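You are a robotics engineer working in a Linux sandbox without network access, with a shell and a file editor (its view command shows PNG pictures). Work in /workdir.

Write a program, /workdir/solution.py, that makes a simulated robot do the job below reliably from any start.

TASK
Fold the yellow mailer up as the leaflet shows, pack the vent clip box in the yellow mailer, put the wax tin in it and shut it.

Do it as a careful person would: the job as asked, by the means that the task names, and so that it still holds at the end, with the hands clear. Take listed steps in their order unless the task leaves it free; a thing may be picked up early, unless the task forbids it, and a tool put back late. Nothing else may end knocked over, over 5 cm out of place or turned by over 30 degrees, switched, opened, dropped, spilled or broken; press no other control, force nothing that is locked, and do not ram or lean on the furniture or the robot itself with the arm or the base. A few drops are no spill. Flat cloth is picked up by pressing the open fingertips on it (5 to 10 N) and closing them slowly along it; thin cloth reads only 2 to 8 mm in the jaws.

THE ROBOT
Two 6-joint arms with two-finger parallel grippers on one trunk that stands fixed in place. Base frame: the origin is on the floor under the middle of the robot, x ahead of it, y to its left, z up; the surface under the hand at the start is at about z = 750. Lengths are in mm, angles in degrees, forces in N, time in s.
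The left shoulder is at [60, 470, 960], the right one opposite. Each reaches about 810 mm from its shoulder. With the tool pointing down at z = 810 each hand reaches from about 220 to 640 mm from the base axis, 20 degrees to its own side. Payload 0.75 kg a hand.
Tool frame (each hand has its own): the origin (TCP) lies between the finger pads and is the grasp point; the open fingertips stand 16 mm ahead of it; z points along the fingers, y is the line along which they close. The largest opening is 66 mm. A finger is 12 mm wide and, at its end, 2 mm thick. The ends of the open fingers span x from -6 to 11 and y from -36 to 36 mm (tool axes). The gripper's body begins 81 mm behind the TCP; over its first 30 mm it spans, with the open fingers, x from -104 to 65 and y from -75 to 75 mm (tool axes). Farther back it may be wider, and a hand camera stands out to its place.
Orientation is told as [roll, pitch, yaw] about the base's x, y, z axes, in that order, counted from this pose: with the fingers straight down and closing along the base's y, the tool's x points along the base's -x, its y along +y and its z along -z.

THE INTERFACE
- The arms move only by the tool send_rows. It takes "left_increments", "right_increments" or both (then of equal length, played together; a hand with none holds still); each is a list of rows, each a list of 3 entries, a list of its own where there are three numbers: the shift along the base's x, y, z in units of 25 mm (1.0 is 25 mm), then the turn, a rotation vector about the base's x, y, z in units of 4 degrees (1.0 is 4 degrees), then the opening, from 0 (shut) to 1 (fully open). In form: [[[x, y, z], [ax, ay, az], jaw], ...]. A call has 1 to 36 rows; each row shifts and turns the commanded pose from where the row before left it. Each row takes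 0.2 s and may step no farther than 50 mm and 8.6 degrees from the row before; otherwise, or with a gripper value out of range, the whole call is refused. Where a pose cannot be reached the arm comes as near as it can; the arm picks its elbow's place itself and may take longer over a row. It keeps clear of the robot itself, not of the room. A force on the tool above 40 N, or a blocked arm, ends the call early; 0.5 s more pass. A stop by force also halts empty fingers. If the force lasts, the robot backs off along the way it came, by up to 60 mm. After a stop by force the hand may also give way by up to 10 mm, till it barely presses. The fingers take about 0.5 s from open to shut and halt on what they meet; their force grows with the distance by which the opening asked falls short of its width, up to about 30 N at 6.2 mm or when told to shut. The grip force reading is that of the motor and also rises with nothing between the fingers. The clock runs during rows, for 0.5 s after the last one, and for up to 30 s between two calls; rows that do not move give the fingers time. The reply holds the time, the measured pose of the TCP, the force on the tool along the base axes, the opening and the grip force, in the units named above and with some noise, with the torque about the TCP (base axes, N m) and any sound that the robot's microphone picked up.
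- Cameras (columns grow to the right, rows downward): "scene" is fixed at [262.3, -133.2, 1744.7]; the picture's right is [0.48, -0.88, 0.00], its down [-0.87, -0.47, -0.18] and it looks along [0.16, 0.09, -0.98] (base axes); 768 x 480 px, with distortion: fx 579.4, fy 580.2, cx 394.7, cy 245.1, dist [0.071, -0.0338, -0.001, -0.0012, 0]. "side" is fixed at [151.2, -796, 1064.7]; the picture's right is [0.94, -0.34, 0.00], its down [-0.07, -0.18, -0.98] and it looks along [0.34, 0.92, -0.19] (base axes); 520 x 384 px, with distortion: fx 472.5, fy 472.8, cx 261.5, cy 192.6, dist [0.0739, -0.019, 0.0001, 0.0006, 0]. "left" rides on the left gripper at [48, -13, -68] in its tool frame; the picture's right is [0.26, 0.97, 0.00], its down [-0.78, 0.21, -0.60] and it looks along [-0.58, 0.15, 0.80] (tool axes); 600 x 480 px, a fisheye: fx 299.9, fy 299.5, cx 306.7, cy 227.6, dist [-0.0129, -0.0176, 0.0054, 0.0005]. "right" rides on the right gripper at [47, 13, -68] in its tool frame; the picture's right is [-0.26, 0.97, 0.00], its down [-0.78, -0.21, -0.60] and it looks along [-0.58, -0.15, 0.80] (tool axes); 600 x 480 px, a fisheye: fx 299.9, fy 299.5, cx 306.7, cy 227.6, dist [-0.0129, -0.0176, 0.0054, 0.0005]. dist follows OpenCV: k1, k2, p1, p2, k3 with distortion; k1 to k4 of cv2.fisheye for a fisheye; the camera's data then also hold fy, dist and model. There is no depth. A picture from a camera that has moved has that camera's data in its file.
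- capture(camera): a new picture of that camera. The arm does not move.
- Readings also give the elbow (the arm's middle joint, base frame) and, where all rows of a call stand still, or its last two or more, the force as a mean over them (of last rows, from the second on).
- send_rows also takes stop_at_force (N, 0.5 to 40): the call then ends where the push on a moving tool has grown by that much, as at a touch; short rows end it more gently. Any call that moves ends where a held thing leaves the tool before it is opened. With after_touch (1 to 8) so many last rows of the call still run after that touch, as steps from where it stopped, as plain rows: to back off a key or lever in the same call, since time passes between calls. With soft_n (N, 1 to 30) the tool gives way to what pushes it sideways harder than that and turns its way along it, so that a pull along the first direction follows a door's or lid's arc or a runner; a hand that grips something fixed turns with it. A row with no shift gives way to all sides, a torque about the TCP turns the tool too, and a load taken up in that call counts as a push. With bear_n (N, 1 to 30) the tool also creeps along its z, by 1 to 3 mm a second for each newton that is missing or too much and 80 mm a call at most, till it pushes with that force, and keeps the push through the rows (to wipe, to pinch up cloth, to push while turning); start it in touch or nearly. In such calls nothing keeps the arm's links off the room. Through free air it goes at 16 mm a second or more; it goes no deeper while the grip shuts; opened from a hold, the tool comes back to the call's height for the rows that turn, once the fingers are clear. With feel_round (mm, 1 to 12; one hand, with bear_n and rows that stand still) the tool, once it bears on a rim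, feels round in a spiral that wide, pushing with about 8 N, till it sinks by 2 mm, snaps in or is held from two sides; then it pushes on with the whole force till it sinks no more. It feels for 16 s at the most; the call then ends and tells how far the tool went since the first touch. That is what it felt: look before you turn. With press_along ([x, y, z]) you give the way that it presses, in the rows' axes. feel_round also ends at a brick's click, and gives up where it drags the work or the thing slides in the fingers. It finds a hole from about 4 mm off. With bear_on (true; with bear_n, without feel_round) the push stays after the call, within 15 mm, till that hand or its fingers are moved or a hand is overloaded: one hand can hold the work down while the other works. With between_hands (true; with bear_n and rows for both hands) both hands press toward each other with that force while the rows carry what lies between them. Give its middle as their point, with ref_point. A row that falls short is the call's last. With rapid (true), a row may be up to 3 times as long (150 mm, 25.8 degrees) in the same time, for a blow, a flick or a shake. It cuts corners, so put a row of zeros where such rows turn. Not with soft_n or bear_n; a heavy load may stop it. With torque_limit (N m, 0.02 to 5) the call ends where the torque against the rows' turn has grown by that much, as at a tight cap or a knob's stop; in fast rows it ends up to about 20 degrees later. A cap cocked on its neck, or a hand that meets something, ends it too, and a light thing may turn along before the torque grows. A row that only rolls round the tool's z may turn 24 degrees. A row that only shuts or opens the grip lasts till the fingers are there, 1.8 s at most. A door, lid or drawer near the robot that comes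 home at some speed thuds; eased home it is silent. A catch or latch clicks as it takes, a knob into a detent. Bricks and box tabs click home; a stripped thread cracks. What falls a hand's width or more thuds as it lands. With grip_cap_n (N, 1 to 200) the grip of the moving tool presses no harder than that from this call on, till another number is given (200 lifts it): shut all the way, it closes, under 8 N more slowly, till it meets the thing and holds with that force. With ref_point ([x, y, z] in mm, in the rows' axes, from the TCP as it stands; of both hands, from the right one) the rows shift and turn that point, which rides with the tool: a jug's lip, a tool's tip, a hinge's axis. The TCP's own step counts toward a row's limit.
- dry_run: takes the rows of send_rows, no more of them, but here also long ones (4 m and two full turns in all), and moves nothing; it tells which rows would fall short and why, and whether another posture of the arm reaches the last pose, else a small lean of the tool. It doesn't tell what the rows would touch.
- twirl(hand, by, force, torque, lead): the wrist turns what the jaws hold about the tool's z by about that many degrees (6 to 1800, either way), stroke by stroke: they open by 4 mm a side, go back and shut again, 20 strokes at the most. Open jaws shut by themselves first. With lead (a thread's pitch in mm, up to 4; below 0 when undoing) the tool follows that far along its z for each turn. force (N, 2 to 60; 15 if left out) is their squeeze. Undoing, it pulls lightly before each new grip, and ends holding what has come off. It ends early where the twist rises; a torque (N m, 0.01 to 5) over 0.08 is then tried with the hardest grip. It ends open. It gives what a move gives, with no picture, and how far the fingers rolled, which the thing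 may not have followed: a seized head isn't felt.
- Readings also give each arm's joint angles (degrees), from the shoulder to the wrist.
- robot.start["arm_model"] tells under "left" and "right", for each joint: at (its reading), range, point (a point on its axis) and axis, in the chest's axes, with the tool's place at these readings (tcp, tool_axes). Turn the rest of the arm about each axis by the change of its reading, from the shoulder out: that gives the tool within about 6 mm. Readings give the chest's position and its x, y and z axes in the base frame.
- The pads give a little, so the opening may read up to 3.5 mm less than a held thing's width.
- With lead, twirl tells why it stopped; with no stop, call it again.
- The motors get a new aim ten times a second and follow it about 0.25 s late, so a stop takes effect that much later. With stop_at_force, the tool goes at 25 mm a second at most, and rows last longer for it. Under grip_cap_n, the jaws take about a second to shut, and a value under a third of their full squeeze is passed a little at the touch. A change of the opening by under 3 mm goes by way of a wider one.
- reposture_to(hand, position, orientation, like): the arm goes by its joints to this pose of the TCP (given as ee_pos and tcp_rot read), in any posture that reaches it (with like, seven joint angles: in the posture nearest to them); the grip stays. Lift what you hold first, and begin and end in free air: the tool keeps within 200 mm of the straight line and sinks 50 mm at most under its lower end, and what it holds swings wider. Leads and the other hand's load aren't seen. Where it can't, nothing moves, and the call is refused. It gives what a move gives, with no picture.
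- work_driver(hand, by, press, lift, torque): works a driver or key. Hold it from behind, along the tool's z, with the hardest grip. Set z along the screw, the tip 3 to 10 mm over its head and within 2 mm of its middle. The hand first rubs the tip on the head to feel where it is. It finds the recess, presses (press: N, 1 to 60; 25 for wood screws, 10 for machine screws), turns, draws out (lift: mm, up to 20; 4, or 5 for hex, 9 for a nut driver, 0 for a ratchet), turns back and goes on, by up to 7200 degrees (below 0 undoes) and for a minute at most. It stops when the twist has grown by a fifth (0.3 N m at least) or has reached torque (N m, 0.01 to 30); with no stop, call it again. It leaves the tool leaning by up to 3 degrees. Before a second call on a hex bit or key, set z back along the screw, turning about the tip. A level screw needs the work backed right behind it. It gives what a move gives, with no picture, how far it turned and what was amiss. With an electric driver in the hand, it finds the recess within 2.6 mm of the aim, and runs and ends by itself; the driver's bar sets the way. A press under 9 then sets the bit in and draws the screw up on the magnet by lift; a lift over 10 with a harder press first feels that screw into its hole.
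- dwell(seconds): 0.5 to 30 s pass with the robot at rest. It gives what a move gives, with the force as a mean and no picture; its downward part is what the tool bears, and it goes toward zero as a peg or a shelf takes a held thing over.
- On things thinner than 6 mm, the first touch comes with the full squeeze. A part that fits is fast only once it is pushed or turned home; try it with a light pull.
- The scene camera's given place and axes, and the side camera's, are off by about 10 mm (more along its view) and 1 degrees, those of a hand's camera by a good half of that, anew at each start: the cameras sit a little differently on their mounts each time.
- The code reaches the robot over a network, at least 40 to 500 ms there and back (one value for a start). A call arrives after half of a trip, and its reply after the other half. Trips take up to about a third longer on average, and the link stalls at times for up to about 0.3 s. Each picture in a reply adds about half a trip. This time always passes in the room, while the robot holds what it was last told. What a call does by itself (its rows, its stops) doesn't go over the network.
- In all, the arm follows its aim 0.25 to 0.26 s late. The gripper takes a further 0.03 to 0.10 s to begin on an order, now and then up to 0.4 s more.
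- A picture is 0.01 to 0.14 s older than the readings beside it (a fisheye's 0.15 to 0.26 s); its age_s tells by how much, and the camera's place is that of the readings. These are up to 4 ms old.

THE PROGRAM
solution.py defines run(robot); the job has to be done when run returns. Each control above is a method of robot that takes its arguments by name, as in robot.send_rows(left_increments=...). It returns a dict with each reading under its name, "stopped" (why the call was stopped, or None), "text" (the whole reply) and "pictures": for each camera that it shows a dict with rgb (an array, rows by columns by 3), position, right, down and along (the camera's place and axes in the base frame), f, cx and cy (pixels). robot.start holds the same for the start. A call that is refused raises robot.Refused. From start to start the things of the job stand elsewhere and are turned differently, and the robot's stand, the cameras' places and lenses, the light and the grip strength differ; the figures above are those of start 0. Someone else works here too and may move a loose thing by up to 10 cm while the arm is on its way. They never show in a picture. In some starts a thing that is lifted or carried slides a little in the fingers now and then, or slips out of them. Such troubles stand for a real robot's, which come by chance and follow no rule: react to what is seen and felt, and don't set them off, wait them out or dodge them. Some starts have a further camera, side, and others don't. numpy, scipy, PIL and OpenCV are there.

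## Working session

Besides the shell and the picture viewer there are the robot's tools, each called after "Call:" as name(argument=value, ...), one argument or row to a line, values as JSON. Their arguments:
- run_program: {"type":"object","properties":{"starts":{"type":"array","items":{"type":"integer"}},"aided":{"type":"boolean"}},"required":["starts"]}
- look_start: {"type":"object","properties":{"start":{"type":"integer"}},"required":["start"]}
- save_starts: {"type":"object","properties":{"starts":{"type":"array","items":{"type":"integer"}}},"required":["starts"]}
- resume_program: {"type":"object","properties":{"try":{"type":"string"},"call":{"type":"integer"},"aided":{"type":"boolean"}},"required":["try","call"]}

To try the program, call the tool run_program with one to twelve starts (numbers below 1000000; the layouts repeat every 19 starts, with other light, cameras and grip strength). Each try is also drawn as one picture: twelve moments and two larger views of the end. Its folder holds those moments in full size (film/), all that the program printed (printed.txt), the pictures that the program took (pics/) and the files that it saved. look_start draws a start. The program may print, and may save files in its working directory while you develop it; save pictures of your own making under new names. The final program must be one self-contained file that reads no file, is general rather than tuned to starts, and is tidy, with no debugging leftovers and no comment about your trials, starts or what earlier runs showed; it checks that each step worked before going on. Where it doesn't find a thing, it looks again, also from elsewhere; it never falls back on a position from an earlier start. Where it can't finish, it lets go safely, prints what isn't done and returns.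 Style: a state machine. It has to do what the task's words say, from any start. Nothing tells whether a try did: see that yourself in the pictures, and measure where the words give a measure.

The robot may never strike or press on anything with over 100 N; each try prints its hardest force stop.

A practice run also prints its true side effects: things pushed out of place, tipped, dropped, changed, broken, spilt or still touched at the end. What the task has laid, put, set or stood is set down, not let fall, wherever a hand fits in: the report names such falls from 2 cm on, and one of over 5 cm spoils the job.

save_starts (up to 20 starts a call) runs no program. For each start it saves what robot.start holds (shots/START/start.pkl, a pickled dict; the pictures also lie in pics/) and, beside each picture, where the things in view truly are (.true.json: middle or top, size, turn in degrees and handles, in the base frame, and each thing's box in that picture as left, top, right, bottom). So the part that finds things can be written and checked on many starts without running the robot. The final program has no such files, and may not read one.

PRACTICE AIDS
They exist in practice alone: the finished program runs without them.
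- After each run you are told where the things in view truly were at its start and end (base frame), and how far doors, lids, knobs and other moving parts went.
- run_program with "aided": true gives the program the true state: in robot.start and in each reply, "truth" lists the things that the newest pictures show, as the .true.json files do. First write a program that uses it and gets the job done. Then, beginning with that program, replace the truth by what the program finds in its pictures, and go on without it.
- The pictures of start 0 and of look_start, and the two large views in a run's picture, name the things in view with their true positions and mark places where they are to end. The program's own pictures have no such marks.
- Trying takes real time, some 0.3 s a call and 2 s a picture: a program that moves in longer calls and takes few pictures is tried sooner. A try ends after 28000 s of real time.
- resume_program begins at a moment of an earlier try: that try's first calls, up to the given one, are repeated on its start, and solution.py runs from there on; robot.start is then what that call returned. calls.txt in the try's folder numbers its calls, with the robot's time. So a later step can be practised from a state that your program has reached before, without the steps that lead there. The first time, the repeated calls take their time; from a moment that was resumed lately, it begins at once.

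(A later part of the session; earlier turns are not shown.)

Call:
run_program(
  starts=[3,4,5,6,7,10,12,13],
  aided=true,
)

```text
start 3: the program ran to its end; ended at 874 s after 399 calls; force stops 0; side effects: none; picture: runs/057_start3/film.png
truly, at the start (base frame, mm): yellow mailer middle [349.0, 2.0, 751.0], turned -70.0 degrees; vent clip box middle [565.0, 209.0, 758.0], turned 127.0 degrees; yellow mailer inside top [353.0, 4.0, 753.0], turned -70.0 degrees; wax tin middle [460.0, -253.0, 758.0], turned 92.0 degrees; blue helmet middle [446.0, 690.0, 879.0], turned -90.0 degrees; yellow mailer right front ear middle [317.0, -127.0, 751.0], turned to -0.0 degrees (shut 90.0, open 0.0); yellow mailer right outer wall middle [391.0, -114.0, 751.0], turned to -0.0 degrees (shut 90.0, open 0.0); yellow mailer right wall top middle [402.0, -144.0, 751.0], turned to -0.0 degrees (shut 90.0, open 0.0); yellow mailer right inner wall middle [413.0, -175.0, 751.0], turned to -0.0 degrees (shut 90.0, open 0.0); yellow mailer front wall middle [278.0, -24.0, 751.0], turned to 0.0 degrees (shut 90.0, open 0.0); yellow mailer right back ear middle [457.0, -76.0, 751.0], turned to 0.0 degrees (shut 90.0, open 0.0); yellow mailer back wall middle [421.0, 28.0, 751.0], turned to -0.0 degrees (shut 90.0, open 0.0); yellow mailer right lid wing middle [526.0, -44.0, 751.0], turned to 0.0 degrees (shut 90.0, open 0.0); pivot cap middle [380.0, 465.0, 756.0], turned -90.0 degrees; yellow mailer left front ear middle [242.0, 80.0, 751.0], turned to -0.0 degrees (shut 90.0, open 0.0); spoiler middle [315.0, 450.0, 758.0], turned -90.0 degrees
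truly, at the end (base frame, mm): yellow mailer middle [330.0, -24.0, 751.0], turned -91.0 degrees; vent clip box middle [333.0, 15.0, 761.0], turned 177.0 degrees; yellow mailer inside top [334.0, -24.0, 753.0], turned -91.0 degrees; wax tin middle [315.0, -57.0, 761.0], turned 79.0 degrees; pivot cap middle [315.0, 365.0, 756.0], turned -90.0 degrees; spoiler middle [315.0, 450.0, 758.0], turned -90.0 degrees; yellow mailer right wall top middle [328.0, -115.0, 811.0], turned to 79.3 degrees (shut 90.0, open 0.0); pivot cap middle [380.0, 465.0, 756.0], turned -90.0 degrees; green cloth middle [308.0, -516.0, 769.0]; yellow mailer right lid wing middle [326.0, -105.0, 811.0], turned to 94.7 degrees (shut 90.0, open 0.0); yellow mailer right front ear middle [296.0, -114.0, 783.0], turned to 89.7 degrees (shut 90.0, open 0.0); yellow mailer right outer wall middle [328.0, -118.0, 781.0], turned to 89.6 degrees (shut 90.0, open 0.0); yellow mailer right inner wall middle [328.0, -111.0, 783.0], turned to 99.9 degrees (shut 90.0, open 0.0); yellow mailer right back ear middle [354.0, -115.0, 780.0], turned to 89.4 degrees (shut 90.0, open 0.0); orange cloth middle [497.0, 390.0, 757.0]; yellow mailer left wall top middle [332.0, 66.0, 811.0], turned to 81.8 degrees (shut 90.0, open 0.0)
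truly, parts that move: yellow mailer right front ear turns from 90 (shut) to 0 (open) degrees: -0 at the start, -18.1 to 144.2 on the way, 89.7 at the end; yellow mailer right outer wall turns from 90 (shut) to 0 (open) degrees: -0 at the start, -0.1 to 90.4 on the way, 89.6 at the end; yellow mailer right wall top turns from 90 (shut) to 0 (open) degrees: -0 at the start, -0.9 to 86 on the way, 79.3 at the end; yellow mailer right inner wall turns from 90 (shut) to 0 (open) degrees: -0 at the start, -0 to 108.6 on the way, 99.9 at the end; yellow mailer front wall turns from 90 (shut) to 0 (open) degrees: 0 at the start, 0 to 144.7 on the way, 79.1 at the end; yellow mailer right back ear turns from 90 (shut) to 0 (open) degrees: 0 at the start, -6.7 to 143 on the way, 89.4 at the end; yellow mailer back wall turns from 90 (shut) to 0 (open) degrees: -0 at the start, -0 to 139.4 on the way, 89.3 at the end; yellow mailer right lid wing turns from 90 (shut) to 0 (open) degrees: 0 at the start, 0 to 161.3 on the way, 94.7 at the end

start 4: the program ran to its end; ended at 1179 s after 464 calls; force stops 0; side effects: none; picture: runs/057_start4/film.png
truly, at the start (base frame, mm): yellow mailer middle [378.0, 115.0, 751.0], turned -75.0 degrees; vent clip box middle [420.0, 338.0, 758.0], turned 91.0 degrees; yellow mailer inside top [382.0, 116.0, 753.0], turned -75.0 degrees; wax tin middle [339.0, -185.0, 758.0], turned 13.0 degrees; yellow mailer right front ear middle [336.0, -11.0, 751.0], turned to -0.0 degrees (shut 90.0, open 0.0); yellow mailer right outer wall middle [411.0, -4.0, 751.0], turned to -0.0 degrees (shut 90.0, open 0.0); yellow mailer right wall top middle [419.0, -35.0, 751.0], turned to -0.0 degrees (shut 90.0, open 0.0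); yellow mailer right inner wall middle [428.0, -66.0, 751.0], turned to -0.0 degrees (shut 90.0, open 0.0); yellow mailer front wall middle [305.0, 95.0, 751.0], turned to 0.0 degrees (shut 90.0, open 0.0); yellow mailer right back ear middle [479.0, 29.0, 751.0], turned to 0.0 degrees (shut 90.0, open 0.0); yellow mailer back wall middle [451.0, 135.0, 751.0], turned to -0.0 degrees (shut 90.0, open 0.0); yellow mailer right lid wing middle [550.0, 55.0, 751.0], turned to 0.0 degrees (shut 90.0, open 0.0); yellow mailer left front ear middle [277.0, 201.0, 751.0], turned to -0.0 degrees (shut 90.0, open 0.0); yellow mailer lid middle [523.0, 155.0, 751.0], turned to -0.0 degrees (shut 90.0, open 0.0); yellow mailer left outer wall middle [345.0, 233.0, 751.0], turned to -0.0 degrees (shut 90.0, open 0.0); yellow mailer left back ear middle [420.0, 241.0, 751.0], turned to 0.0 degrees (shut 90.0, open 0.0)
truly, at the end (base frame, mm): yellow mailer middle [314.0, 4.0, 751.0], turned -93.0 degrees; vent clip box middle [317.0, 40.0, 761.0], turned 177.0 degrees; yellow mailer inside top [318.0, 3.0, 753.0], turned -93.0 degrees; wax tin middle [315.0, -30.0, 761.0], turned 0.0 degrees; green cloth middle [308.0, -416.0, 769.0]; pivot cap middle [315.0, 465.0, 756.0], turned -90.0 degrees; yellow mailer left wall top middle [320.0, 94.0, 811.0], turned to 80.0 degrees (shut 90.0, open 0.0); yellow mailer right wall top middle [309.0, -87.0, 811.0], turned to 79.4 degrees (shut 90.0, open 0.0); pink cloth middle [461.0, -438.0, 764.0]; spoiler middle [315.0, 550.0, 758.0], turned -90.0 degrees; yellow mailer left outer wall middle [320.0, 97.0, 781.0], turned to 89.6 degrees (shut 90.0, open 0.0); yellow mailer left front ear middle [293.0, 95.0, 780.0], turned to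 89.4 degrees (shut 90.0, open 0.0); yellow mailer left inner wall middle [320.0, 90.0, 783.0], turned to 99.2 degrees (shut 90.0, open 0.0); yellow mailer right outer wall middle [309.0, -90.0, 781.0], turned to 89.6 degrees (shut 90.0, open 0.0); yellow mailer left lid wing middle [321.0, 83.0, 788.0], turned to 95.5 degrees (shut 90.0, open 0.0); yellow mailer right inner wall middle [309.0, -83.0, 783.0], turned to 99.8 degrees (shut 90.0, open 0.0)
truly, parts that move: yellow mailer right front ear turns from 90 (shut) to 0 (open) degrees: -0 at the start, -12.5 to 144.6 on the way, 89.4 at the end; yellow mailer right outer wall turns from 90 (shut) to 0 (open) degrees: -0 at the start, -0 to 90.4 on the way, 89.6 at the end; yellow mailer right wall top turns from 90 (shut) to 0 (open) degrees: -0 at the start, -0.8 to 84.9 on the way, 79.4 at the end; yellow mailer right inner wall turns from 90 (shut) to 0 (open) degrees: -0 at the start, -0 to 108.5 on the way, 99.8 at the end; yellow mailer front wall turns from 90 (shut) to 0 (open) degrees: 0 at the start, 0 to 142.5 on the way, 89.1 at the end; yellow mailer right back ear turns from 90 (shut) to 0 (open) degrees: 0 at the start, -5.5 to 142.5 on the way, 89.4 at the end; yellow mailer back wall turns from 90 (shut) to 0 (open) degrees: -0 at the start, -0 to 138.4 on the way, 91.3 at the end; yellow mailer right lid wing turns from 90 (shut) to 0 (open) degrees: 0 at the start, 0 to 164.2 on the way, 94.9 at the end

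start 5: the program ran to its end; ended at 1169 s after 538 calls; force stops 0; side effects: none; picture: runs/057_start5/film.png
truly, at the start (base frame, mm): yellow mailer middle [381.0, 16.0, 751.0], turned -115.0 degrees; vent clip box middle [557.0, 190.0, 758.0], turned -39.0 degrees; yellow mailer inside top [385.0, 14.0, 753.0], turned -115.0 degrees; wax tin middle [381.0, -228.0, 758.0], turned -19.0 degrees; yellow mailer left front ear middle [360.0, 147.0, 751.0], turned to -0.0 degrees (shut 90.0, open 0.0); yellow mailer left wall top middle [447.0, 157.0, 751.0], turned to -0.0 degrees (shut 90.0, open 0.0); yellow mailer left inner wall middle [461.0, 186.0, 751.0], turned to -0.0 degrees (shut 90.0, open 0.0); yellow mailer left outer wall middle [433.0, 127.0, 751.0], turned to -0.0 degrees (shut 90.0, open 0.0); yellow mailer right inner wall middle [302.0, -154.0, 751.0], turned to -0.0 degrees (shut 90.0, open 0.0); yellow mailer right wall top middle [315.0, -125.0, 751.0], turned to -0.0 degrees (shut 90.0, open 0.0); yellow mailer right outer wall middle [329.0, -96.0, 751.0], turned to -0.0 degrees (shut 90.0, open 0.0); yellow mailer front wall middle [313.0, 48.0, 751.0], turned to 0.0 degrees (shut 90.0, open 0.0); pivot cap middle [315.0, 365.0, 756.0], turned -90.0 degrees; yellow mailer right back ear middle [402.0, -115.0, 751.0], turned to 0.0 degrees (shut 90.0, open 0.0); yellow mailer left back ear middle [495.0, 84.0, 751.0], turned to 0.0 degrees (shut 90.0, open 0.0); yellow mailer right front ear middle [267.0, -52.0, 751.0], turned to -0.0 degrees (shut 90.0, open 0.0)
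truly, at the end (base frame, mm): yellow mailer middle [323.0, 12.0, 751.0], turned -96.0 degrees; vent clip box middle [328.0, 53.0, 761.0], turned -6.0 degrees; yellow mailer inside top [327.0, 11.0, 753.0], turned -96.0 degrees; wax tin middle [303.0, -15.0, 761.0], turned -34.0 degrees; yellow mailer right wall top middle [313.0, -78.0, 811.0], turned to 81.5 degrees (shut 90.0, open 0.0); yellow mailer left wall top middle [332.0, 101.0, 811.0], turned to 84.3 degrees (shut 90.0, open 0.0); yellow mailer right lid wing middle [310.0, -68.0, 816.0], turned to 94.6 degrees (shut 90.0, open 0.0); yellow mailer left lid wing middle [327.0, 92.0, 816.0], turned to 94.5 degrees (shut 90.0, open 0.0); yellow mailer right outer wall middle [313.0, -81.0, 781.0], turned to 89.6 degrees (shut 90.0, open 0.0); yellow mailer right back ear middle [339.0, -81.0, 779.0], turned to 89.4 degrees (shut 90.0, open 0.0); yellow mailer left outer wall middle [332.0, 105.0, 781.0], turned to 89.6 degrees (shut 90.0, open 0.0); yellow mailer right inner wall middle [314.0, -74.0, 783.0], turned to 97.7 degrees (shut 90.0, open 0.0); yellow mailer left inner wall middle [331.0, 98.0, 783.0], turned to 94.9 degrees (shut 90.0, open 0.0); yellow mailer left front ear middle [306.0, 104.0, 779.0], turned to 89.4 degrees (shut 90.0, open 0.0); yellow mailer left back ear middle [357.0, 99.0, 779.0], turned to 89.4 degrees (shut 90.0, open 0.0); yellow mailer right front ear middle [288.0, -75.0, 779.0], turned to 89.4 degrees (shut 90.0, open 0.0)
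truly, parts that move: yellow mailer left front ear turns from 90 (shut) to 0 (open) degrees: -0 at the start, -12 to 149 on the way, 89.4 at the end; yellow mailer left wall top turns from 90 (shut) to 0 (open) degrees: -0 at the start, -1.3 to 99.5 on the way, 84.3 at the end; yellow mailer left inner wall turns from 90 (shut) to 0 (open) degrees: -0 at the start, -0 to 99.6 on the way, 94.9 at the end; yellow mailer left outer wall turns from 90 (shut) to 0 (open) degrees: -0 at the start, -0.1 to 90.4 on the way, 89.6 at the end; yellow mailer right inner wall turns from 90 (shut) to 0 (open) degrees: -0 at the start, -0 to 106.8 on the way, 97.7 at the end; yellow mailer right wall top turns from 90 (shut) to 0 (open) degrees: -0 at the start, -0.8 to 96.5 on the way, 81.5 at the end; yellow mailer right outer wall turns from 90 (shut) to 0 (open) degrees: -0 at the start, -0.1 to 90.4 on the way, 89.6 at the end; yellow mailer front wall turns from 90 (shut) to 0 (open) degrees: 0 at the start, 0 to 142.3 on the way, 91.3 at the end

start 6: the program ran to its end; ended at 1040 s after 466 calls; force stops 0; side effects: none; picture: runs/057_start6/film.png
truly, at the start (base frame, mm): yellow mailer middle [349.0, -67.0, 751.0], turned -95.0 degrees; vent clip box middle [488.0, 117.0, 758.0], turned 87.0 degrees; yellow mailer inside top [353.0, -68.0, 753.0], turned -95.0 degrees; wax tin middle [562.0, -269.0, 758.0], turned 27.0 degrees; yellow mailer left front ear middle [284.0, 49.0, 751.0], turned to -0.0 degrees (shut 90.0, open 0.0); yellow mailer left outer wall middle [360.0, 55.0, 751.0], turned to -0.0 degrees (shut 90.0, open 0.0); yellow mailer left wall top middle [362.0, 88.0, 751.0], turned to -0.0 degrees (shut 90.0, open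 0.0); yellow mailer left inner wall middle [365.0, 120.0, 751.0], turned to -0.0 degrees (shut 90.0, open 0.0); yellow mailer front wall middle [274.0, -61.0, 751.0], turned to -0.0 degrees (shut 90.0, open 0.0); yellow mailer right inner wall middle [333.0, -254.0, 751.0], turned to -0.0 degrees (shut 90.0, open 0.0); yellow mailer right wall top middle [336.0, -223.0, 751.0], turned to -0.0 degrees (shut 90.0, open 0.0); yellow mailer left back ear middle [433.0, 36.0, 751.0], turned to 0.0 degrees (shut 90.0, open 0.0); yellow mailer right outer wall middle [338.0, -190.0, 751.0], turned to -0.0 degrees (shut 90.0, open 0.0); yellow mailer right back ear middle [414.0, -183.0, 751.0], turned to 0.0 degrees (shut 90.0, open 0.0); yellow mailer right front ear middle [265.0, -170.0, 751.0], turned to -0.0 degrees (shut 90.0, open 0.0); yellow mailer back wall middle [425.0, -74.0, 751.0], turned to -0.0 degrees (shut 90.0, open 0.0)
truly, at the end (base frame, mm): yellow mailer middle [399.0, -12.0, 751.0], turned -81.0 degrees; vent clip box middle [395.0, 32.0, 761.0], turned -173.0 degrees; yellow mailer inside top [403.0, -12.0, 753.0], turned -81.0 degrees; wax tin middle [409.0, -41.0, 761.0], turned 25.0 degrees; yellow mailer left wall top middle [385.0, 77.0, 811.0], turned to 83.2 degrees (shut 90.0, open 0.0); yellow mailer right wall top middle [413.0, -101.0, 811.0], turned to 80.1 degrees (shut 90.0, open 0.0); yellow mailer right lid wing middle [408.0, -93.0, 816.0], turned to 93.7 degrees (shut 90.0, open 0.0); yellow mailer left lid wing middle [383.0, 66.0, 816.0], turned to 94.8 degrees (shut 90.0, open 0.0); pivot cap middle [315.0, 315.0, 756.0], turned -90.0 degrees; yellow mailer right front ear middle [388.0, -105.0, 779.0], turned to 89.4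 degrees (shut 90.0, open 0.0); yellow mailer left outer wall middle [384.0, 80.0, 781.0], turned to 89.6 degrees (shut 90.0, open 0.0); yellow mailer left front ear middle [359.0, 73.0, 779.0], turned to 89.4 degrees (shut 90.0, open 0.0); yellow mailer right outer wall middle [414.0, -105.0, 781.0], turned to 89.6 degrees (shut 90.0, open 0.0); yellow mailer left inner wall middle [385.0, 73.0, 783.0], turned to 96.0 degrees (shut 90.0, open 0.0); yellow mailer right inner wall middle [412.0, -98.0, 783.0], turned to 99.1 degrees (shut 90.0, open 0.0); yellow mailer left back ear middle [410.0, 81.0, 779.0], turned to 89.4 degrees (shut 90.0, open 0.0)
truly, parts that move: yellow mailer left front ear turns from 90 (shut) to 0 (open) degrees: -0 at the start, -15.4 to 150.6 on the way, 89.4 at the end; yellow mailer left outer wall turns from 90 (shut) to 0 (open) degrees: -0 at the start, -0.1 to 90.4 on the way, 89.6 at the end; yellow mailer left wall top turns from 90 (shut) to 0 (open) degrees: -0 at the start, -1.4 to 91.4 on the way, 83.2 at the end; yellow mailer left inner wall turns from 90 (shut) to 0 (open) degrees: -0 at the start, -0 to 102.3 on the way, 96 at the end; yellow mailer front wall turns from 90 (shut) to 0 (open) degrees: -0 at the start, -0 to 143.8 on the way, 91.3 at the end; yellow mailer right inner wall turns from 90 (shut) to 0 (open) degrees: -0 at the start, -0 to 104.5 on the way, 99.1 at the end; yellow mailer right wall top turns from 90 (shut) to 0 (open) degrees: -0 at the start, -0.8 to 89.8 on the way, 80.1 at the end; yellow mailer left back ear turns from 90 (shut) to 0 (open) degrees: 0 at the start, -6.4 to 145 on the way, 89.4 at the end

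start 7: the program ran to its end; ended at 893 s after 410 calls; force stops 0; side effects: none; picture: runs/057_start7/film.png
truly, at the start (base frame, mm): yellow mailer middle [380.0, 99.0, 751.0], turned -89.0 degrees; vent clip box middle [533.0, 333.0, 758.0], turned 135.0 degrees; yellow mailer inside top [384.0, 99.0, 753.0], turned -89.0 degrees; wax tin middle [551.0, -179.0, 758.0], turned 128.0 degrees; yellow mailer left outer wall middle [378.0, 222.0, 751.0], turned to -0.0 degrees (shut 90.0, open 0.0); yellow mailer left wall top middle [378.0, 255.0, 751.0], turned to -0.0 degrees (shut 90.0, open 0.0); yellow mailer left front ear middle [304.0, 208.0, 751.0], turned to -0.0 degrees (shut 90.0, open 0.0); yellow mailer left inner wall middle [377.0, 287.0, 751.0], turned to -0.0 degrees (shut 90.0, open 0.0); yellow mailer left back ear middle [453.0, 210.0, 751.0], turned to 0.0 degrees (shut 90.0, open 0.0); yellow mailer front wall middle [304.0, 98.0, 751.0], turned to 0.0 degrees (shut 90.0, open 0.0); yellow mailer back wall middle [456.0, 100.0, 751.0], turned to -0.0 degrees (shut 90.0, open 0.0); yellow mailer left lid wing middle [529.0, 205.0, 751.0], turned to 0.0 degrees (shut 90.0, open 0.0); pink cloth middle [461.0, -438.0, 764.0]; green cloth middle [308.0, -416.0, 769.0]; yellow mailer lid middle [531.0, 101.0, 751.0], turned to -0.0 degrees (shut 90.0, open 0.0); pivot cap middle [315.0, 465.0, 756.0], turned -90.0 degrees
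truly, at the end (base frame, mm): yellow mailer middle [352.0, -10.0, 751.0], turned -88.0 degrees; vent clip box middle [533.0, 333.0, 758.0], turned 135.0 degrees; yellow mailer inside top [356.0, -10.0, 753.0], turned -88.0 degrees; wax tin middle [551.0, -179.0, 758.0], turned 128.0 degrees; yellow mailer right lid wing middle [417.0, -111.0, 854.0], turned to 0.5 degrees (shut 90.0, open 0.0); yellow mailer right wall top middle [356.0, -101.0, 811.0], turned to 86.8 degrees (shut 90.0, open 0.0); yellow mailer right outer wall middle [356.0, -104.0, 781.0], turned to 89.4 degrees (shut 90.0, open 0.0); yellow mailer right front ear middle [325.0, -102.0, 782.0], turned to 89.3 degrees (shut 90.0, open 0.0); yellow mailer right inner wall middle [355.0, -97.0, 782.0], turned to 92.5 degrees (shut 90.0, open 0.0); yellow mailer right back ear middle [386.0, -99.0, 782.0], turned to 89.3 degrees (shut 90.0, open 0.0); yellow mailer left lid wing middle [408.0, 95.0, 854.0], turned to 0.9 degrees (shut 90.0, open 0.0); yellow mailer tuck flap middle [422.0, -8.0, 925.0], turned to 0.0 degrees (shut 90.0, open 0.0); yellow mailer left wall top middle [348.0, 79.0, 811.0], turned to 88.2 degrees (shut 90.0, open 0.0); yellow mailer lid middle [413.0, -8.0, 854.0], turned to 0.0 degrees (shut 90.0, open 0.0); yellow mailer left outer wall middle [348.0, 83.0, 781.0], turned to 90.3 degrees (shut 90.0, open 0.0); yellow mailer left front ear middle [318.0, 78.0, 782.0], turned to 89.8 degrees (shut 90.0, open 0.0)
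truly, parts that move: yellow mailer left outer wall turns from 90 (shut) to 0 (open) degrees: -0 at the start, -0.1 to 90.4 on the way, 90.3 at the end; yellow mailer left wall top turns from 90 (shut) to 0 (open) degrees: -0 at the start, -0.9 to 97.9 on the way, 88.2 at the end; yellow mailer left front ear turns from 90 (shut) to 0 (open) degrees: -0 at the start, -15.9 to 152.6 on the way, 89.8 at the end; yellow mailer left inner wall turns from 90 (shut) to 0 (open) degrees: -0 at the start, -0 to 99.3 on the way, 91.1 at the end; yellow mailer left back ear turns from 90 (shut) to 0 (open) degrees: 0 at the start, -4.4 to 144.1 on the way, 89.7 at the end; yellow mailer front wall turns from 90 (shut) to 0 (open) degrees: 0 at the start, 0 to 143.9 on the way, 82.5 at the end; yellow mailer back wall turns from 90 (shut) to 0 (open) degrees: -0 at the start, -0 to 137.6 on the way, 82.1 at the end; yellow mailer left lid wing turns from 90 (shut) to 0 (open) degrees: 0 at the start, 0 to 1.3 on the way, 0.9 at the end

start 10: the program ran to its end; ended at 214 s after 113 calls; force stops 0; side effects: none; picture: runs/057_start10/film.png
truly, at the start (base frame, mm): yellow mailer middle [380.0, 55.0, 751.0], turned -110.0 degrees; vent clip box middle [549.0, 220.0, 758.0], turned 121.0 degrees; yellow mailer inside top [383.0, 54.0, 753.0], turned -110.0 degrees; wax tin middle [579.0, -158.0, 758.0], turned -117.0 degrees; yellow mailer left front ear middle [347.0, 184.0, 751.0], turned to -0.0 degrees (shut 90.0, open 0.0); yellow mailer left outer wall middle [421.0, 171.0, 751.0], turned to -0.0 degrees (shut 90.0, open 0.0); yellow mailer left wall top middle [432.0, 202.0, 751.0], turned to -0.0 degrees (shut 90.0, open 0.0);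 yellow mailer left inner wall middle [443.0, 232.0, 751.0], turned to -0.0 degrees (shut 90.0, open 0.0); yellow mailer left back ear middle [487.0, 133.0, 751.0], turned to 0.0 degrees (shut 90.0, open 0.0); yellow mailer front wall middle [308.0, 80.0, 751.0], turned to 0.0 degrees (shut 90.0, open 0.0); yellow mailer back wall middle [451.0, 29.0, 751.0], turned to -0.0 degrees (shut 90.0, open 0.0); yellow mailer left lid wing middle [556.0, 101.0, 751.0], turned to 0.0 degrees (shut 90.0, open 0.0); green cloth middle [308.0, -466.0, 769.0]; pink cloth middle [461.0, -488.0, 764.0]; yellow mailer lid middle [521.0, 4.0, 751.0], turned to -0.0 degrees (shut 90.0, open 0.0); yellow mailer right front ear middle [272.0, -23.0, 751.0], turned to -0.0 degrees (shut 90.0, open 0.0)
truly, at the end (base frame, mm): yellow mailer middle [328.0, 61.0, 752.0], turned -87.0 degrees; vent clip box middle [549.0, 220.0, 758.0], turned 121.0 degrees; yellow mailer inside top [332.0, 62.0, 753.0], turned -87.0 degrees; wax tin middle [579.0, -158.0, 758.0], turned -117.0 degrees; yellow mailer left inner wall middle [318.0, 249.0, 752.0], turned to -0.0 degrees (shut 90.0, open 0.0); yellow mailer left wall top middle [320.0, 217.0, 752.0], turned to 0.4 degrees (shut 90.0, open 0.0); yellow mailer right inner wall middle [338.0, -126.0, 752.0], turned to -0.0 degrees (shut 90.0, open 0.0); yellow mailer left outer wall middle [322.0, 184.0, 752.0], turned to 0.0 degrees (shut 90.0, open 0.0); yellow mailer left front ear middle [253.0, 167.0, 767.0], turned to 0.1 degrees (shut 90.0, open 0.0); yellow mailer left back ear middle [397.0, 175.0, 752.0], turned to 0.6 degrees (shut 90.0, open 0.0); yellow mailer right wall top middle [337.0, -94.0, 752.0], turned to 0.2 degrees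 (shut 90.0, open 0.0); yellow mailer right outer wall middle [335.0, -62.0, 752.0], turned to 0.0 degrees (shut 90.0, open 0.0); yellow mailer right front ear middle [264.0, -52.0, 767.0], turned to 0.0 degrees (shut 90.0, open 0.0); pivot cap middle [315.0, 415.0, 756.0], turned -90.0 degrees; yellow mailer left lid wing middle [472.0, 172.0, 752.0], turned to 0.6 degrees (shut 90.0, open 0.0); yellow mailer right back ear middle [408.0, -45.0, 752.0], turned to 0.4 degrees (shut 90.0, open 0.0)
truly, parts that move: yellow mailer left front ear turns from 90 (shut) to 0 (open) degrees: -0 at the start, -0 to 0.1 on the way, 0.1 at the end; yellow mailer left outer wall turns from 90 (shut) to 0 (open) degrees: -0 at the start, -0 to 0.1 on the way, 0 at the end; yellow mailer left wall top turns from 90 (shut) to 0 (open) degrees: -0 at the start, -0 to 0.4 on the way, 0.4 at the end; yellow mailer left inner wall turns from 90 (shut) to 0 (open) degrees: -0 at the start, -0 to -0 on the way, -0 at the end; yellow mailer left back ear turns from 90 (shut) to 0 (open) degrees: 0 at the start, -0.1 to 0.6 on the way, 0.6 at the end; yellow mailer front wall turns from 90 (shut) to 0 (open) degrees: 0 at the start, 0 to 71 on the way, 33.9 at the end; yellow mailer back wall turns from 90 (shut) to 0 (open) degrees: -0 at the start, -0 to 0.3 on the way, -0 at the end; yellow mailer left lid wing turns from 90 (shut) to 0 (open) degrees: 0 at the start, 0 to 0.6 on the way, 0.6 at the end

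start 12: the program ran to its end; ended at 332 s after 150 calls; force stops 0; side effects: none; picture: runs/057_start12/film.png
truly, at the start (base frame, mm): yellow mailer middle [370.0, 75.0, 751.0], turned -84.0 degrees; vent clip box middle [506.0, 272.0, 758.0], turned -175.0 degrees; yellow mailer inside top [374.0, 75.0, 753.0], turned -84.0 degrees; wax tin middle [426.0, -203.0, 758.0], turned -65.0 degrees; yellow mailer left inner wall middle [350.0, 262.0, 751.0], turned to -0.0 degrees (shut 90.0, open 0.0); yellow mailer left wall top middle [354.0, 230.0, 751.0], turned to -0.0 degrees (shut 90.0, open 0.0); yellow mailer right inner wall middle [389.0, -112.0, 751.0], turned to -0.0 degrees (shut 90.0, open 0.0); yellow mailer right wall top middle [386.0, -80.0, 751.0], turned to -0.0 degrees (shut 90.0, open 0.0); yellow mailer right front ear middle [307.0, -42.0, 751.0], turned to -0.0 degrees (shut 90.0, open 0.0); yellow mailer left outer wall middle [357.0, 197.0, 751.0], turned to -0.0 degrees (shut 90.0, open 0.0); yellow mailer right outer wall middle [382.0, -47.0, 751.0], turned to -0.0 degrees (shut 90.0, open 0.0); yellow mailer left back ear middle [432.0, 192.0, 751.0], turned to 0.0 degrees (shut 90.0, open 0.0); pivot cap middle [315.0, 415.0, 756.0], turned -90.0 degrees; yellow mailer left lid wing middle [508.0, 193.0, 751.0], turned to 0.0 degrees (shut 90.0, open 0.0); yellow mailer left front ear middle [284.0, 177.0, 751.0], turned to -0.0 degrees (shut 90.0, open 0.0); yellow mailer right back ear middle [455.0, -27.0, 751.0], turned to 0.0 degrees (shut 90.0, open 0.0)
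truly, at the end (base frame, mm): yellow mailer middle [332.0, 55.0, 752.0], turned -88.0 degrees; vent clip box middle [506.0, 272.0, 758.0], turned -175.0 degrees; yellow mailer inside top [336.0, 55.0, 753.0], turned -88.0 degrees; wax tin middle [554.0, -190.0, 758.0], turned -67.0 degrees; yellow mailer left inner wall middle [325.0, 243.0, 752.0], turned to -0.0 degrees (shut 90.0, open 0.0); yellow mailer left wall top middle [326.0, 211.0, 752.0], turned to 0.7 degrees (shut 90.0, open 0.0); yellow mailer right inner wall middle [338.0, -133.0, 752.0], turned to -0.0 degrees (shut 90.0, open 0.0); yellow mailer left outer wall middle [327.0, 178.0, 752.0], turned to -0.0 degrees (shut 90.0, open 0.0); yellow mailer left front ear middle [259.0, 162.0, 768.0], turned to 0.1 degrees (shut 90.0, open 0.0); yellow mailer right wall top middle [337.0, -101.0, 752.0], turned to 0.1 degrees (shut 90.0, open 0.0); yellow mailer left back ear middle [402.0, 168.0, 752.0], turned to 0.6 degrees (shut 90.0, open 0.0); yellow mailer right outer wall middle [336.0, -68.0, 752.0], turned to -0.0 degrees (shut 90.0, open 0.0); yellow mailer right front ear middle [267.0, -57.0, 768.0], turned to 0.0 degrees (shut 90.0, open 0.0); pivot cap middle [315.0, 415.0, 756.0], turned -90.0 degrees; yellow mailer right back ear middle [410.0, -52.0, 752.0], turned to 0.3 degrees (shut 90.0, open 0.0); yellow mailer left lid wing middle [478.0, 164.0, 752.0], turned to 0.7 degrees (shut 90.0, open 0.0)
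truly, parts that move: yellow mailer left inner wall turns from 90 (shut) to 0 (open) degrees: -0 at the start, -0 to -0 on the way, -0 at the end; yellow mailer left wall top turns from 90 (shut) to 0 (open) degrees: -0 at the start, -0 to 1.2 on the way, 0.7 at the end; yellow mailer right inner wall turns from 90 (shut) to 0 (open) degrees: -0 at the start, -0 to -0 on the way, -0 at the end; yellow mailer right wall top turns from 90 (shut) to 0 (open) degrees: -0 at the start, -0 to 0.1 on the way, 0.1 at the end; yellow mailer right front ear turns from 90 (shut) to 0 (open) degrees: -0 at the start, -0 to -0 on the way, 0 at the end; yellow mailer left outer wall turns from 90 (shut) to 0 (open) degrees: -0 at the start, -0 to 0.1 on the way, -0 at the end; yellow mailer right outer wall turns from 90 (shut) to 0 (open) degrees: -0 at the start, -0 to 0.2 on the way, -0 at the end; yellow mailer left back ear turns from 90 (shut) to 0 (open) degrees: 0 at the start, -0.1 to 0.6 on the way, 0.6 at the end

start 13: the program ran to its end; ended at 1117 s after 481 calls; force stops 1, the hardest at 40 N; side effects: none; picture: runs/057_start13/film.png
truly, at the start (base frame, mm): yellow mailer middle [400.0, 25.0, 751.0], turned -91.0 degrees; vent clip box middle [561.0, 213.0, 758.0], turned -38.0 degrees; yellow mailer inside top [404.0, 25.0, 753.0], turned -91.0 degrees; wax tin middle [479.0, -226.0, 758.0], turned 122.0 degrees; yellow mailer left inner wall middle [404.0, 213.0, 751.0], turned to -0.0 degrees (shut 90.0, open 0.0); yellow mailer left wall top middle [403.0, 181.0, 751.0], turned to -0.0 degrees (shut 90.0, open 0.0); yellow mailer left outer wall middle [402.0, 148.0, 751.0], turned to -0.0 degrees (shut 90.0, open 0.0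); yellow mailer left front ear middle [328.0, 137.0, 751.0], turned to -0.0 degrees (shut 90.0, open 0.0); yellow mailer left back ear middle [476.0, 133.0, 751.0], turned to 0.0 degrees (shut 90.0, open 0.0); yellow mailer right front ear middle [323.0, -83.0, 751.0], turned to -0.0 degrees (shut 90.0, open 0.0); yellow mailer right inner wall middle [395.0, -163.0, 751.0], turned to -0.0 degrees (shut 90.0, open 0.0); yellow mailer right wall top middle [396.0, -131.0, 751.0], turned to -0.0 degrees (shut 90.0, open 0.0); yellow mailer right outer wall middle [397.0, -98.0, 751.0], turned to -0.0 degrees (shut 90.0, open 0.0); yellow mailer front wall middle [324.0, 27.0, 751.0], turned to 0.0 degrees (shut 90.0, open 0.0); yellow mailer left lid wing middle [552.0, 125.0, 751.0], turned to 0.0 degrees (shut 90.0, open 0.0); pivot cap middle [315.0, 415.0, 756.0], turned -90.0 degrees
truly, at the end (base frame, mm): yellow mailer middle [329.0, -35.0, 751.0], turned -88.0 degrees; vent clip box middle [331.0, 10.0, 761.0], turned -3.0 degrees; yellow mailer inside top [333.0, -35.0, 753.0], turned -88.0 degrees; wax tin middle [336.0, -60.0, 761.0], turned 115.0 degrees; green cloth middle [308.0, -466.0, 769.0]; yellow mailer right wall top middle [332.0, -125.0, 811.0], turned to 80.4 degrees (shut 90.0, open 0.0); spoiler middle [315.0, 500.0, 758.0], turned -90.0 degrees; yellow mailer right outer wall middle [332.0, -128.0, 781.0], turned to 89.6 degrees (shut 90.0, open 0.0); yellow mailer right front ear middle [305.0, -126.0, 780.0], turned to 89.4 degrees (shut 90.0, open 0.0); yellow mailer right inner wall middle [332.0, -121.0, 783.0], turned to 98.8 degrees (shut 90.0, open 0.0); yellow mailer right lid wing middle [334.0, -115.0, 787.0], turned to 94.7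 degrees (shut 90.0, open 0.0); yellow mailer right back ear middle [358.0, -124.0, 779.0], turned to 89.4 degrees (shut 90.0, open 0.0); pivot cap middle [380.0, 515.0, 756.0], turned -90.0 degrees; pink cloth middle [461.0, -488.0, 764.0]; orange cloth middle [497.0, 440.0, 757.0]; yellow mailer left wall top middle [327.0, 55.0, 811.0], turned to 84.2 degrees (shut 90.0, open 0.0)
truly, parts that move: yellow mailer left inner wall turns from 90 (shut) to 0 (open) degrees: -0 at the start, -0 to 99.8 on the way, 95.1 at the end; yellow mailer left wall top turns from 90 (shut) to 0 (open) degrees: -0 at the start, -1.3 to 97.3 on the way, 84.2 at the end; yellow mailer left outer wall turns from 90 (shut) to 0 (open) degrees: -0 at the start, -0.1 to 91.3 on the way, 89.5 at the end; yellow mailer left front ear turns from 90 (shut) to 0 (open) degrees: -0 at the start, -15.2 to 159 on the way, 89.4 at the end; yellow mailer left back ear turns from 90 (shut) to 0 (open) degrees: 0 at the start, -5.2 to 149.6 on the way, 89.3 at the end; yellow mailer right front ear turns from 90 (shut) to 0 (open) degrees: -0 at the start, -15.2 to 147.4 on the way, 89.4 at the end; yellow mailer right inner wall turns from 90 (shut) to 0 (open) degrees: -0 at the start, -0 to 107 on the way, 98.8 at the end; yellow mailer right wall top turns from 90 (shut) to 0 (open) degrees: -0 at the start, -0.7 to 87.5 on the way, 80.4 at the end
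```

```bash
cd /workdir; for s in 10 12; do echo "#### $s"; awk '/^== .* lift_front/{c++} c>=1' runs/057_start$s/log.txt | head -24 | cut -c1-230; done; echo "#### 7"; awk '/^== .* right_side/{c++} c>=1' runs/057_start7/log.txt | head -50 | cut -c1-230
```

```text
#### 10
== 5 lift_front call 65 t98
   press 4.399999999999999 25.9
   lean 13
   front up  [-62 -32 48] F[-7 -7 -3] w66.2 @74 F 71
   look79 0.87/304 [2 -3 1] F 34
== 6 lift_back call 79 t126
   press 8.7 32.4
   ! 83 right hand out of reach, approached as far as the arm can: row 3 (row 3: the arm would meet the robot's body; short by 5.0 mm and 3.0 degrees)
While creasing the back wall: a move ended early (the hand did not get there).
== 7 lift_back call 83 t138
While creasing the back wall: a move ended early (the hand did not get there).
== 8 lift_back call 86 t149
   look92 0.89/441 [-11 17 2] F 37 B -0
   press 8.8 31.3
   ! 99 right hand out of reach, approached as far as the arm can: row 1 (row 1: the arm would meet the robot's body; short by 3.0 mm and 1.0 degrees)
While creasing the back wall: a move ended early (the hand did not get there).
== 9 lift_back call 99 t172
While creasing the back wall: a move ended early (the hand did not get there).
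== 10 lift_back call 102 t183
   look108 0.89/420 [-21 30 3] F 41 B -0
   ! 109 right hand out of reach, approached as far as the arm can: row 28 (row 28: the arm would meet the robot's body; short by 11.0 mm and 0.0 degrees)
While creasing the back wall: a move ended early (the hand did not get there).
Not done: creasing the back wall, standing the front wall up, standing the back wall up, folding the right ears, folding the left ears, folding the left side, folding the right side, packing the vent clip box, packing the wax tin,
end t214
#### 12
== 7 lift_front call 98 t199
   press 7.300000000000001 25.1
   lean 9
   front up  [-60 -30 53] F[-5 -5 -3] w66.1 @108 F 75
   look113 0.89/353 [3 -2 0] F 37
== 8 lift_back call 113 t231
   press 5.899999999999999 28.1
   ! 120 right hand out of reach, approached as far as the arm can: row 1 (row 1: the arm would meet the robot's body; short by 4.0 mm and 1.0 degrees)
While creasing the back wall: a move ended early (the hand did not get there).
== 9 lift_back call 120 t248
While creasing the back wall: a move ended early (the hand did not get there).
== 10 lift_back call 123 t260
   look129 0.90/438 [-8 14 1] F 38 B 0
   ! 130 right hand out of reach, approached as far as the arm can: row 29 (row 29: the arm would meet the robot's body; short by 5.0 mm and 0.0 degrees)
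   ! 131 right hand out of reach, approached as far as the arm can: row 1 (row 1: the arm would meet the robot's body; short by 4.0 mm and 0.0 degrees)
   ! 132 right hand out of reach, approached as far as the arm can: row 1 (row 1: the arm would meet the robot's body; short by 5.0 mm and 0.0 degrees)
   ! 133 right hand out of reach, approached as far as the arm can: row 1 (row 1: the arm would meet the robot's body; short by 5.0 mm and 0.0 degrees)
   press 7.199999999999999 30.0
   ! 136 right hand out of reach, approached as far as the arm can: row 1 (row 1: the arm would meet the robot's body; short by 3.0 mm and 3.0 degrees)
While creasing the back wall: a move ended early (the hand did not get there).
== 11 lift_back call 136 t286
While creasing the back wall: a move ended early (the hand did not get there).
== 12 lift_back call 139 t298
   look145 0.89/436 [-17 29 2] F 37 B 0
#### 7
== 16 right_side call 249 t482
   lifted    [-15 -234 7] F[-5 -2 5] w0.0 @259 TILT[25 -11 -0]
   90 72     [-1 -56 30] F[-3 -7 3] w40.1 @264 M[3 0 1] F 83 B? 81 RO 90 RT 86 RI 54
   in        [-1 -88 25] F[4 9 -8] w12.6 @266 M[2 -1 0] F? 82 B? 81 RO 90 RT 71 RI 104
   ! 267 heard: click
   stroked   [1 -90 16] F[-5 -6 14] w9.2 @268 F? 83 B? 81 RO 90 RT 81 RI 100
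   rolled    [2 -90 16] F[-3 -7 7] w9.0 @270 M[2 -1 1] F 83 B? 81 RO 90 RT 83 RI 98
   look276 0.73/239 [1 -35 2] RO 97(90)
== 17 right_side call 276 t548
   90 72     [-0 -59 26] F[-3 -6 3] w40.1 @284 M[1 -3 0] F 83 B? 82 RO 90 RT 81 RI 98
   in        [2 -91 26] F[4 9 -5] w12.0 @286 M[1 -3 0] F? 83 B? 82 RO 90 RT 80 RI 99
   stroked   [4 -92 16] F[-3 -6 14] w9.5 @288 M[1 -3 0] F? 83 B? 81 RO 90 RT 82 RI 98
   rolled    [4 -92 15] F[-1 -5 7] w8.9 @290 M[1 -3 0] F? 83 B? 81 RO 90 RT 84 RI 96
   stroked   [4 -91 16] F[-3 -4 14] w9.7 @293 M[2 -2 1] F? 83 B? 82 RO 90 RT 84 RI 96
   rolled    [3 -92 15] F[-2 -7 8] w8.9 @295 M[1 -3 0] F? 83 B? 82 RO 90 RT 86 RI 95
   stroked   [4 -91 16] F[-4 -6 14] w9.3 @298 M[2 -2 1] F? 83 B? 82 RO 90 RT 85 RI 96
   rolled    [3 -92 15] F[0 -6 6] w8.4 @300 M[1 -3 0] F? 83 B? 82 LT 86 RO 90 RT 86 RI 94
   no click
   look309 0.78/231 [2 -37 2] RO 84(90) RT 44(84) RI 60(95)
== 18 right_side call 309 t633
   90 72     [-1 -60 26] F[-2 -7 3] w40.1 @317 M[1 -3 1] F 83 B? 82 LT 87 LI 94 RO 90 RT 83 RI 96
   in        [2 -91 26] F[5 8 -5] w12.0 @319 M[2 -3 1] F? 83 B? 82 LT 87 LI 93 RO 90 RT 82 RI 97
   stroked   [5 -92 17] F[-4 -7 14] w9.1 @321 M[2 -2 1] F? 83 B? 82 LT 87 LI 93 RO 90 RT 83 RI 97
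   rolled    [5 -92 16] F[0 -6 8] w8.7 @323 M[2 -2 1] F? 83 B? 82 LT 87 LI 93 RO 90 RT 85 RI 95
   stroked   [4 -91 15] F[-4 -5 13] w9.3 @326 M[2 -2 1] F? 82 B? 82 LT 87 LI 93 RO 90 RT 85 RI 96
   rolled    [3 -92 15] F[-1 -5 6] w8.9 @328 M[2 -2 1] F? 83 B? 82 LT 87 LI 93 RO 90 RT 86 RI 94
   stroked   [4 -91 15] F[-4 -7 13] w9.6 @331 M[2 -2 1] F? 82 B? 82 LT 88 LI 93 RO 90 RT 85 RI 95
   rolled    [2 -92 15] F[-1 -6 8] w8.8 @333 M[1 -2 0] F? 83 B? 82 LT 88 LI 93 RO 90 RT 87 RI 94
   no click
   look342 0.73/223 [1 -39 2] LT 82(87) RO 46(89) RT 54(85) RI 69(94)
== 19 right_side call 342 t718
   90 72     [-1 -59 26] F[-3 -6 3] w39.8 @350 M[2 -3 1] F 83 B? 81 LT 88 LI 92 RO 89 RT 85 RI 94
   in        [3 -91 26] F[5 7 -5] w12.1 @352 M[2 -3 1] F? 83 B? 81 LT 88 LI 92 RO 90 RT 84 RI 95
   stroked   [5 -92 15] F[-3 -7 12] w9.3 @354 M[2 -3 1] F? 82 B? 82 LT 88 LI 92 RO 90 RT 85 RI 95
   rolled    [4 -92 15] F[-2 -6 7] w8.9 @356 M[1 -3 0] F? 83 B? 81 LT 88 LI 92 RO 90 RT 87 RI 93
   stroked   [4 -91 16] F[-5 -7 15] w9.2 @359 M[2 -3 1] F? 83 B? 81 LT 88 LI 92 RO 90 RT 86 RI 94
   rolled    [3 -92 15] F[-1 -6 6] w8.9 @361 M[1 -3 0] F? 83 B? 81 LT 89 LI 92 RO 90 RT 88 RI 93
   stroked   [4 -91 16] F[-4 -3 13] w9.6 @364 M[2 -2 1] F? 82 B? 81 LT 89 LI 92 RO 90 RT 87 RI 94
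   rolled    [4 -92 15] F[-1 -5 5] w9.0 @366 M[2 -3 0] F? 83 B? 82 LT 89 LI 92 RO 90 RT 88 RI 92
   no click
   look375 0.71/223 [2 -41 2] LT 82(88) RO 40(89) RT 56(86) RI 69(93)
== 20 right_side call 375 t805
   90 72     [0 -59 27] F[-4 -7 3] w39.7 @383 M[1 -2 1] F 82 B? 82 LT 89 LI 92 RO 89 RT 85 RI 94
   in        [2 -90 27] F[5 8 -5] w12.0 @385 M[1 -2 1] F? 83 B? 82 LT 89 LI 92 RO 89 RT 85 RI 95
   stroked   [5 -91 16] F[-4 -8 13] w9.5 @387 F? 83 B? 82 LT 89 LI 92 RO 90 RT 86 RI 94
   rolled    [3 -91 16] F[-1 -5 4] w8.9 @389 M[1 -2 1] F? 83 B? 82 LT 89 LI 92 RO 90 RT 88 RI 93
   stroked   [4 -91 18] F[-5 -5 13] w9.5 @392 F? 83 B? 82 LT 89 LI 92 RO 90 RT 87 RI 93
   rolled    [4 -91 16] F[-2 -6 7] w8.9 @394 F? 82 B? 82 LT 89 LI 92 RO 90 RT 89 RI 92
   stroked   [4 -90 18] F[-5 -4 15] w9.4 @397 F? 82 B? 83 LT 89 LI 91 RO 90 RT 87 RI 93
   rolled    [4 -91 18] F[-1 -7 9] w8.8 @399 F? 82 B? 83 LT 89 LI 91 RO 90 RT 89 RI 92
```

```bash
cd /workdir && for s in 3 5 6; do echo "#### $s"; awk '/^== .* fold_tuck/{c++} c>=1' runs/057_start$s/log.txt | head -22 | cut -c1-200; tail -2 runs/057_start$s/log.txt; done
```

```text
#### 3
== 22 fold_tuck call 353 t764
   tuck      [27 -21 151] F[-3 -3 16] w2.1 @357 LID 8 TUCK 86 LW 96
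   look365 0.86/256 [4 -24 4] TUCK 52 LW 103(96)
== 23 fold_tuck call 365 t796
== 24 shut_lid call 365 t796
   ! 369 stopped in row 20 (right hand): the held thing left the tool; the commanded pose is now the measured one
   12 118    [23 -18 135] F[4 2 3] w26.2 @370 F 81 LID 6 TUCK 117 LW 96
   ! 371 stopped in row 3 (right hand): the held thing left the tool; the commanded pose is now the measured one
   ! 372 stopped in row 2 (right hand): the held thing left the tool; the commanded pose is now the measured one
While shutting the lid: a move was refused (row 1 steps farther than a row can; nothing moved).
== 25 shut_lid call 372 t813
   look378 0.81/189 [-4 -25 3] LID 0 TUCK 102(66) LW 109(96) RW 98
   ! 381 stopped in row 17 (right hand): the held thing left the tool; the commanded pose is now the measured one
   12 118    [26 -20 132] F[0 -1 2] w26.3 @382 F 81 LID 4 TUCK 127 LW 96
   58 118    [-21 -18 98] F[2 6 4] w23.7 @384 M[-9 0 -2] F 81 LID 48 TUCK 136 LW 96
   72 112    [-31 -18 75] F[-1 -0 5] w25.0 @386 M[-8 -0 -1] F 81 LID 70 TUCK 132 LW 96
   home      [-42 -20 58] F[2 -2 20] w47.1 @388 M[-15 -3 -2] F 79 LW 96
   squared   [-44 -15 58] F[-6 -7 15] w25.2 @390 M[-10 0 -2] F 79 B 90 LID 92 LW 96
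   look397 0.90/205 [-17 -27 -2] LID 86 TUCK 88 LW 109(96)
== 26 shut_lid call 397 t866
== 27 retire call 397 t866
The mailer is folded, packed and shut.
The mailer is folded, packed and shut.
end t874
#### 5
== 26 fold_tuck call 428 t889
   tuck      [25 -22 149] F[-1 -2 16] w2.5 @432 LID 10 TUCK 86
   look439 0.84/252 [-16 -1 -1] TUCK 48
== 27 fold_tuck call 439 t919
== 28 shut_lid call 439 t919
   12 118    [27 -20 136] F[-8 -9 6] w24.3 @443 LID 9 TUCK 117
   ! 444 stopped in row 6 (right hand): the held thing left the tool; the commanded pose is now the measured one
   58 118    [-19 -18 92] F[2 2 6] w23.8 @446 M[-14 -0 -1] LID 46 TUCK 145
   72 112    [-28 -18 70] F[1 1 6] w26.2 @448 M[-14 -0 -2] LID 71 TUCK 141
   home      [-38 -18 56] F[1 -4 21] w49.8 @450 M[-15 -2 -2] F 80
   squared   [-46 -13 55] F[-8 -12 18] w25.6 @452 M[-14 2 -3] F 79 B 90 LID 92 TUCK 98
   look459 0.93/179 [-32 1 -5] LID 59 TUCK 85 LW 89(95)
== 29 shut_lid call 459 t965
   12 118    [23 -22 125] F[-4 -4 2] w22.8 @463 M[4 -1 1] F 80 LID 55 TUCK 82 LW 95
   58 118    [-21 -17 94] F[0 -0 4] w22.6 @465 M[3 -1 1] F 80 LID 74 TUCK 68 LW 95
   72 112    [-27 -18 80] F[1 1 7] w24.0 @467 M[3 -1 1] F 80 LID 84 TUCK 37 LW 95
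   home      [-45 -19 63] F[0 -1 24] w50.3 @469 M[-6 -1 -1] F 81 LID 83 TUCK 40 LW 95
   squared   [-48 -14 60] F[-3 0 7] w28.9 @471 M[-6 0 -1] F 91 B 91 LID 86 TUCK 52 LW 95
   look478 0.94/179 [-32 -1 -5] LID 58 TUCK 65 LW 88(95)
== 30 shut_lid call 478 t1015
   12 118    [23 -23 125] F[-1 0 3] w23.0 @483 F 91 LID 57 TUCK 65 LW 95
   58 118    [-23 -18 94] F[0 1 4] w23.0 @485 F 91 LID 71 TUCK 65 LW 95
Not done: shutting the lid, taking the hands away.
end t1168
#### 6
== 23 fold_tuck call 352 t758
   tuck      [26 -22 149] F[-3 -2 14] w2.0 @356 LID 10 TUCK 84 RW 94
   look364 0.85/235 [9 -7 7] TUCK 50 RW 101(94)
== 24 fold_tuck call 364 t791
== 25 shut_lid call 364 t791
   12 118    [23 -19 132] F[-8 -8 2] w23.3 @368 M[-8 -2 -2] F 82 LID 3 TUCK 131 RW 94
   58 118    [-19 -18 102] F[3 7 5] w23.8 @370 M[-20 -3 -3] F 82 LID 35 TUCK 146 RW 94
   72 112    [-30 -17 78] F[-2 1 7] w23.7 @372 M[-22 -3 -3] F 82 LID 60 TUCK 149 RW 94
   home      [-47 -20 56] F[2 2 15] w50.0 @374 M[-25 -7 -3] F 80 RW 94
   squared   [-45 -16 56] F[-6 -8 12] w26.3 @376 M[-12 -4 -4] F 80 B 90 LID 92 TUCK 96 RW 94
   look383 0.92/205 [-4 -13 1] LID 58 TUCK 88
== 26 shut_lid call 383 t838
   12 118    [24 -21 127] F[-4 -4 0] w22.8 @387 M[8 -2 3] F 80 LID 53 TUCK 83
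   58 118    [-23 -19 94] F[3 6 1] w22.8 @389 M[6 -2 3] F 80 LID 74 TUCK 68
   72 112    [-30 -18 81] F[0 0 9] w23.3 @391 M[8 -1 3] F 80 LID 81 TUCK 49
   home      [-44 -20 62] F[1 -0 22] w49.2 @393 M[10 -1 3] F 80 LID 86 TUCK 21
   squared   [-35 -19 62] F[-3 -8 13] w26.1 @395 M[9 -1 3] F 91 B 91 LID 86 TUCK 48
   look402 0.90/244 [9 -12 4] LID 55 TUCK 53
== 27 shut_lid call 402 t886
   12 118    [24 -23 127] F[-10 -8 -0] w23.0 @406 F 91 LID 56 TUCK 55
   58 118    [-21 -20 94] F[5 8 -1] w22.9 @408 F 91 LID 71 TUCK 55
   72 112    [-28 -20 77] F[1 -1 4] w24.5 @410 M[-3 -2 -0] F 91 LID 85 TUCK 55
Not done: shutting the lid, taking the hands away.
end t1040
```

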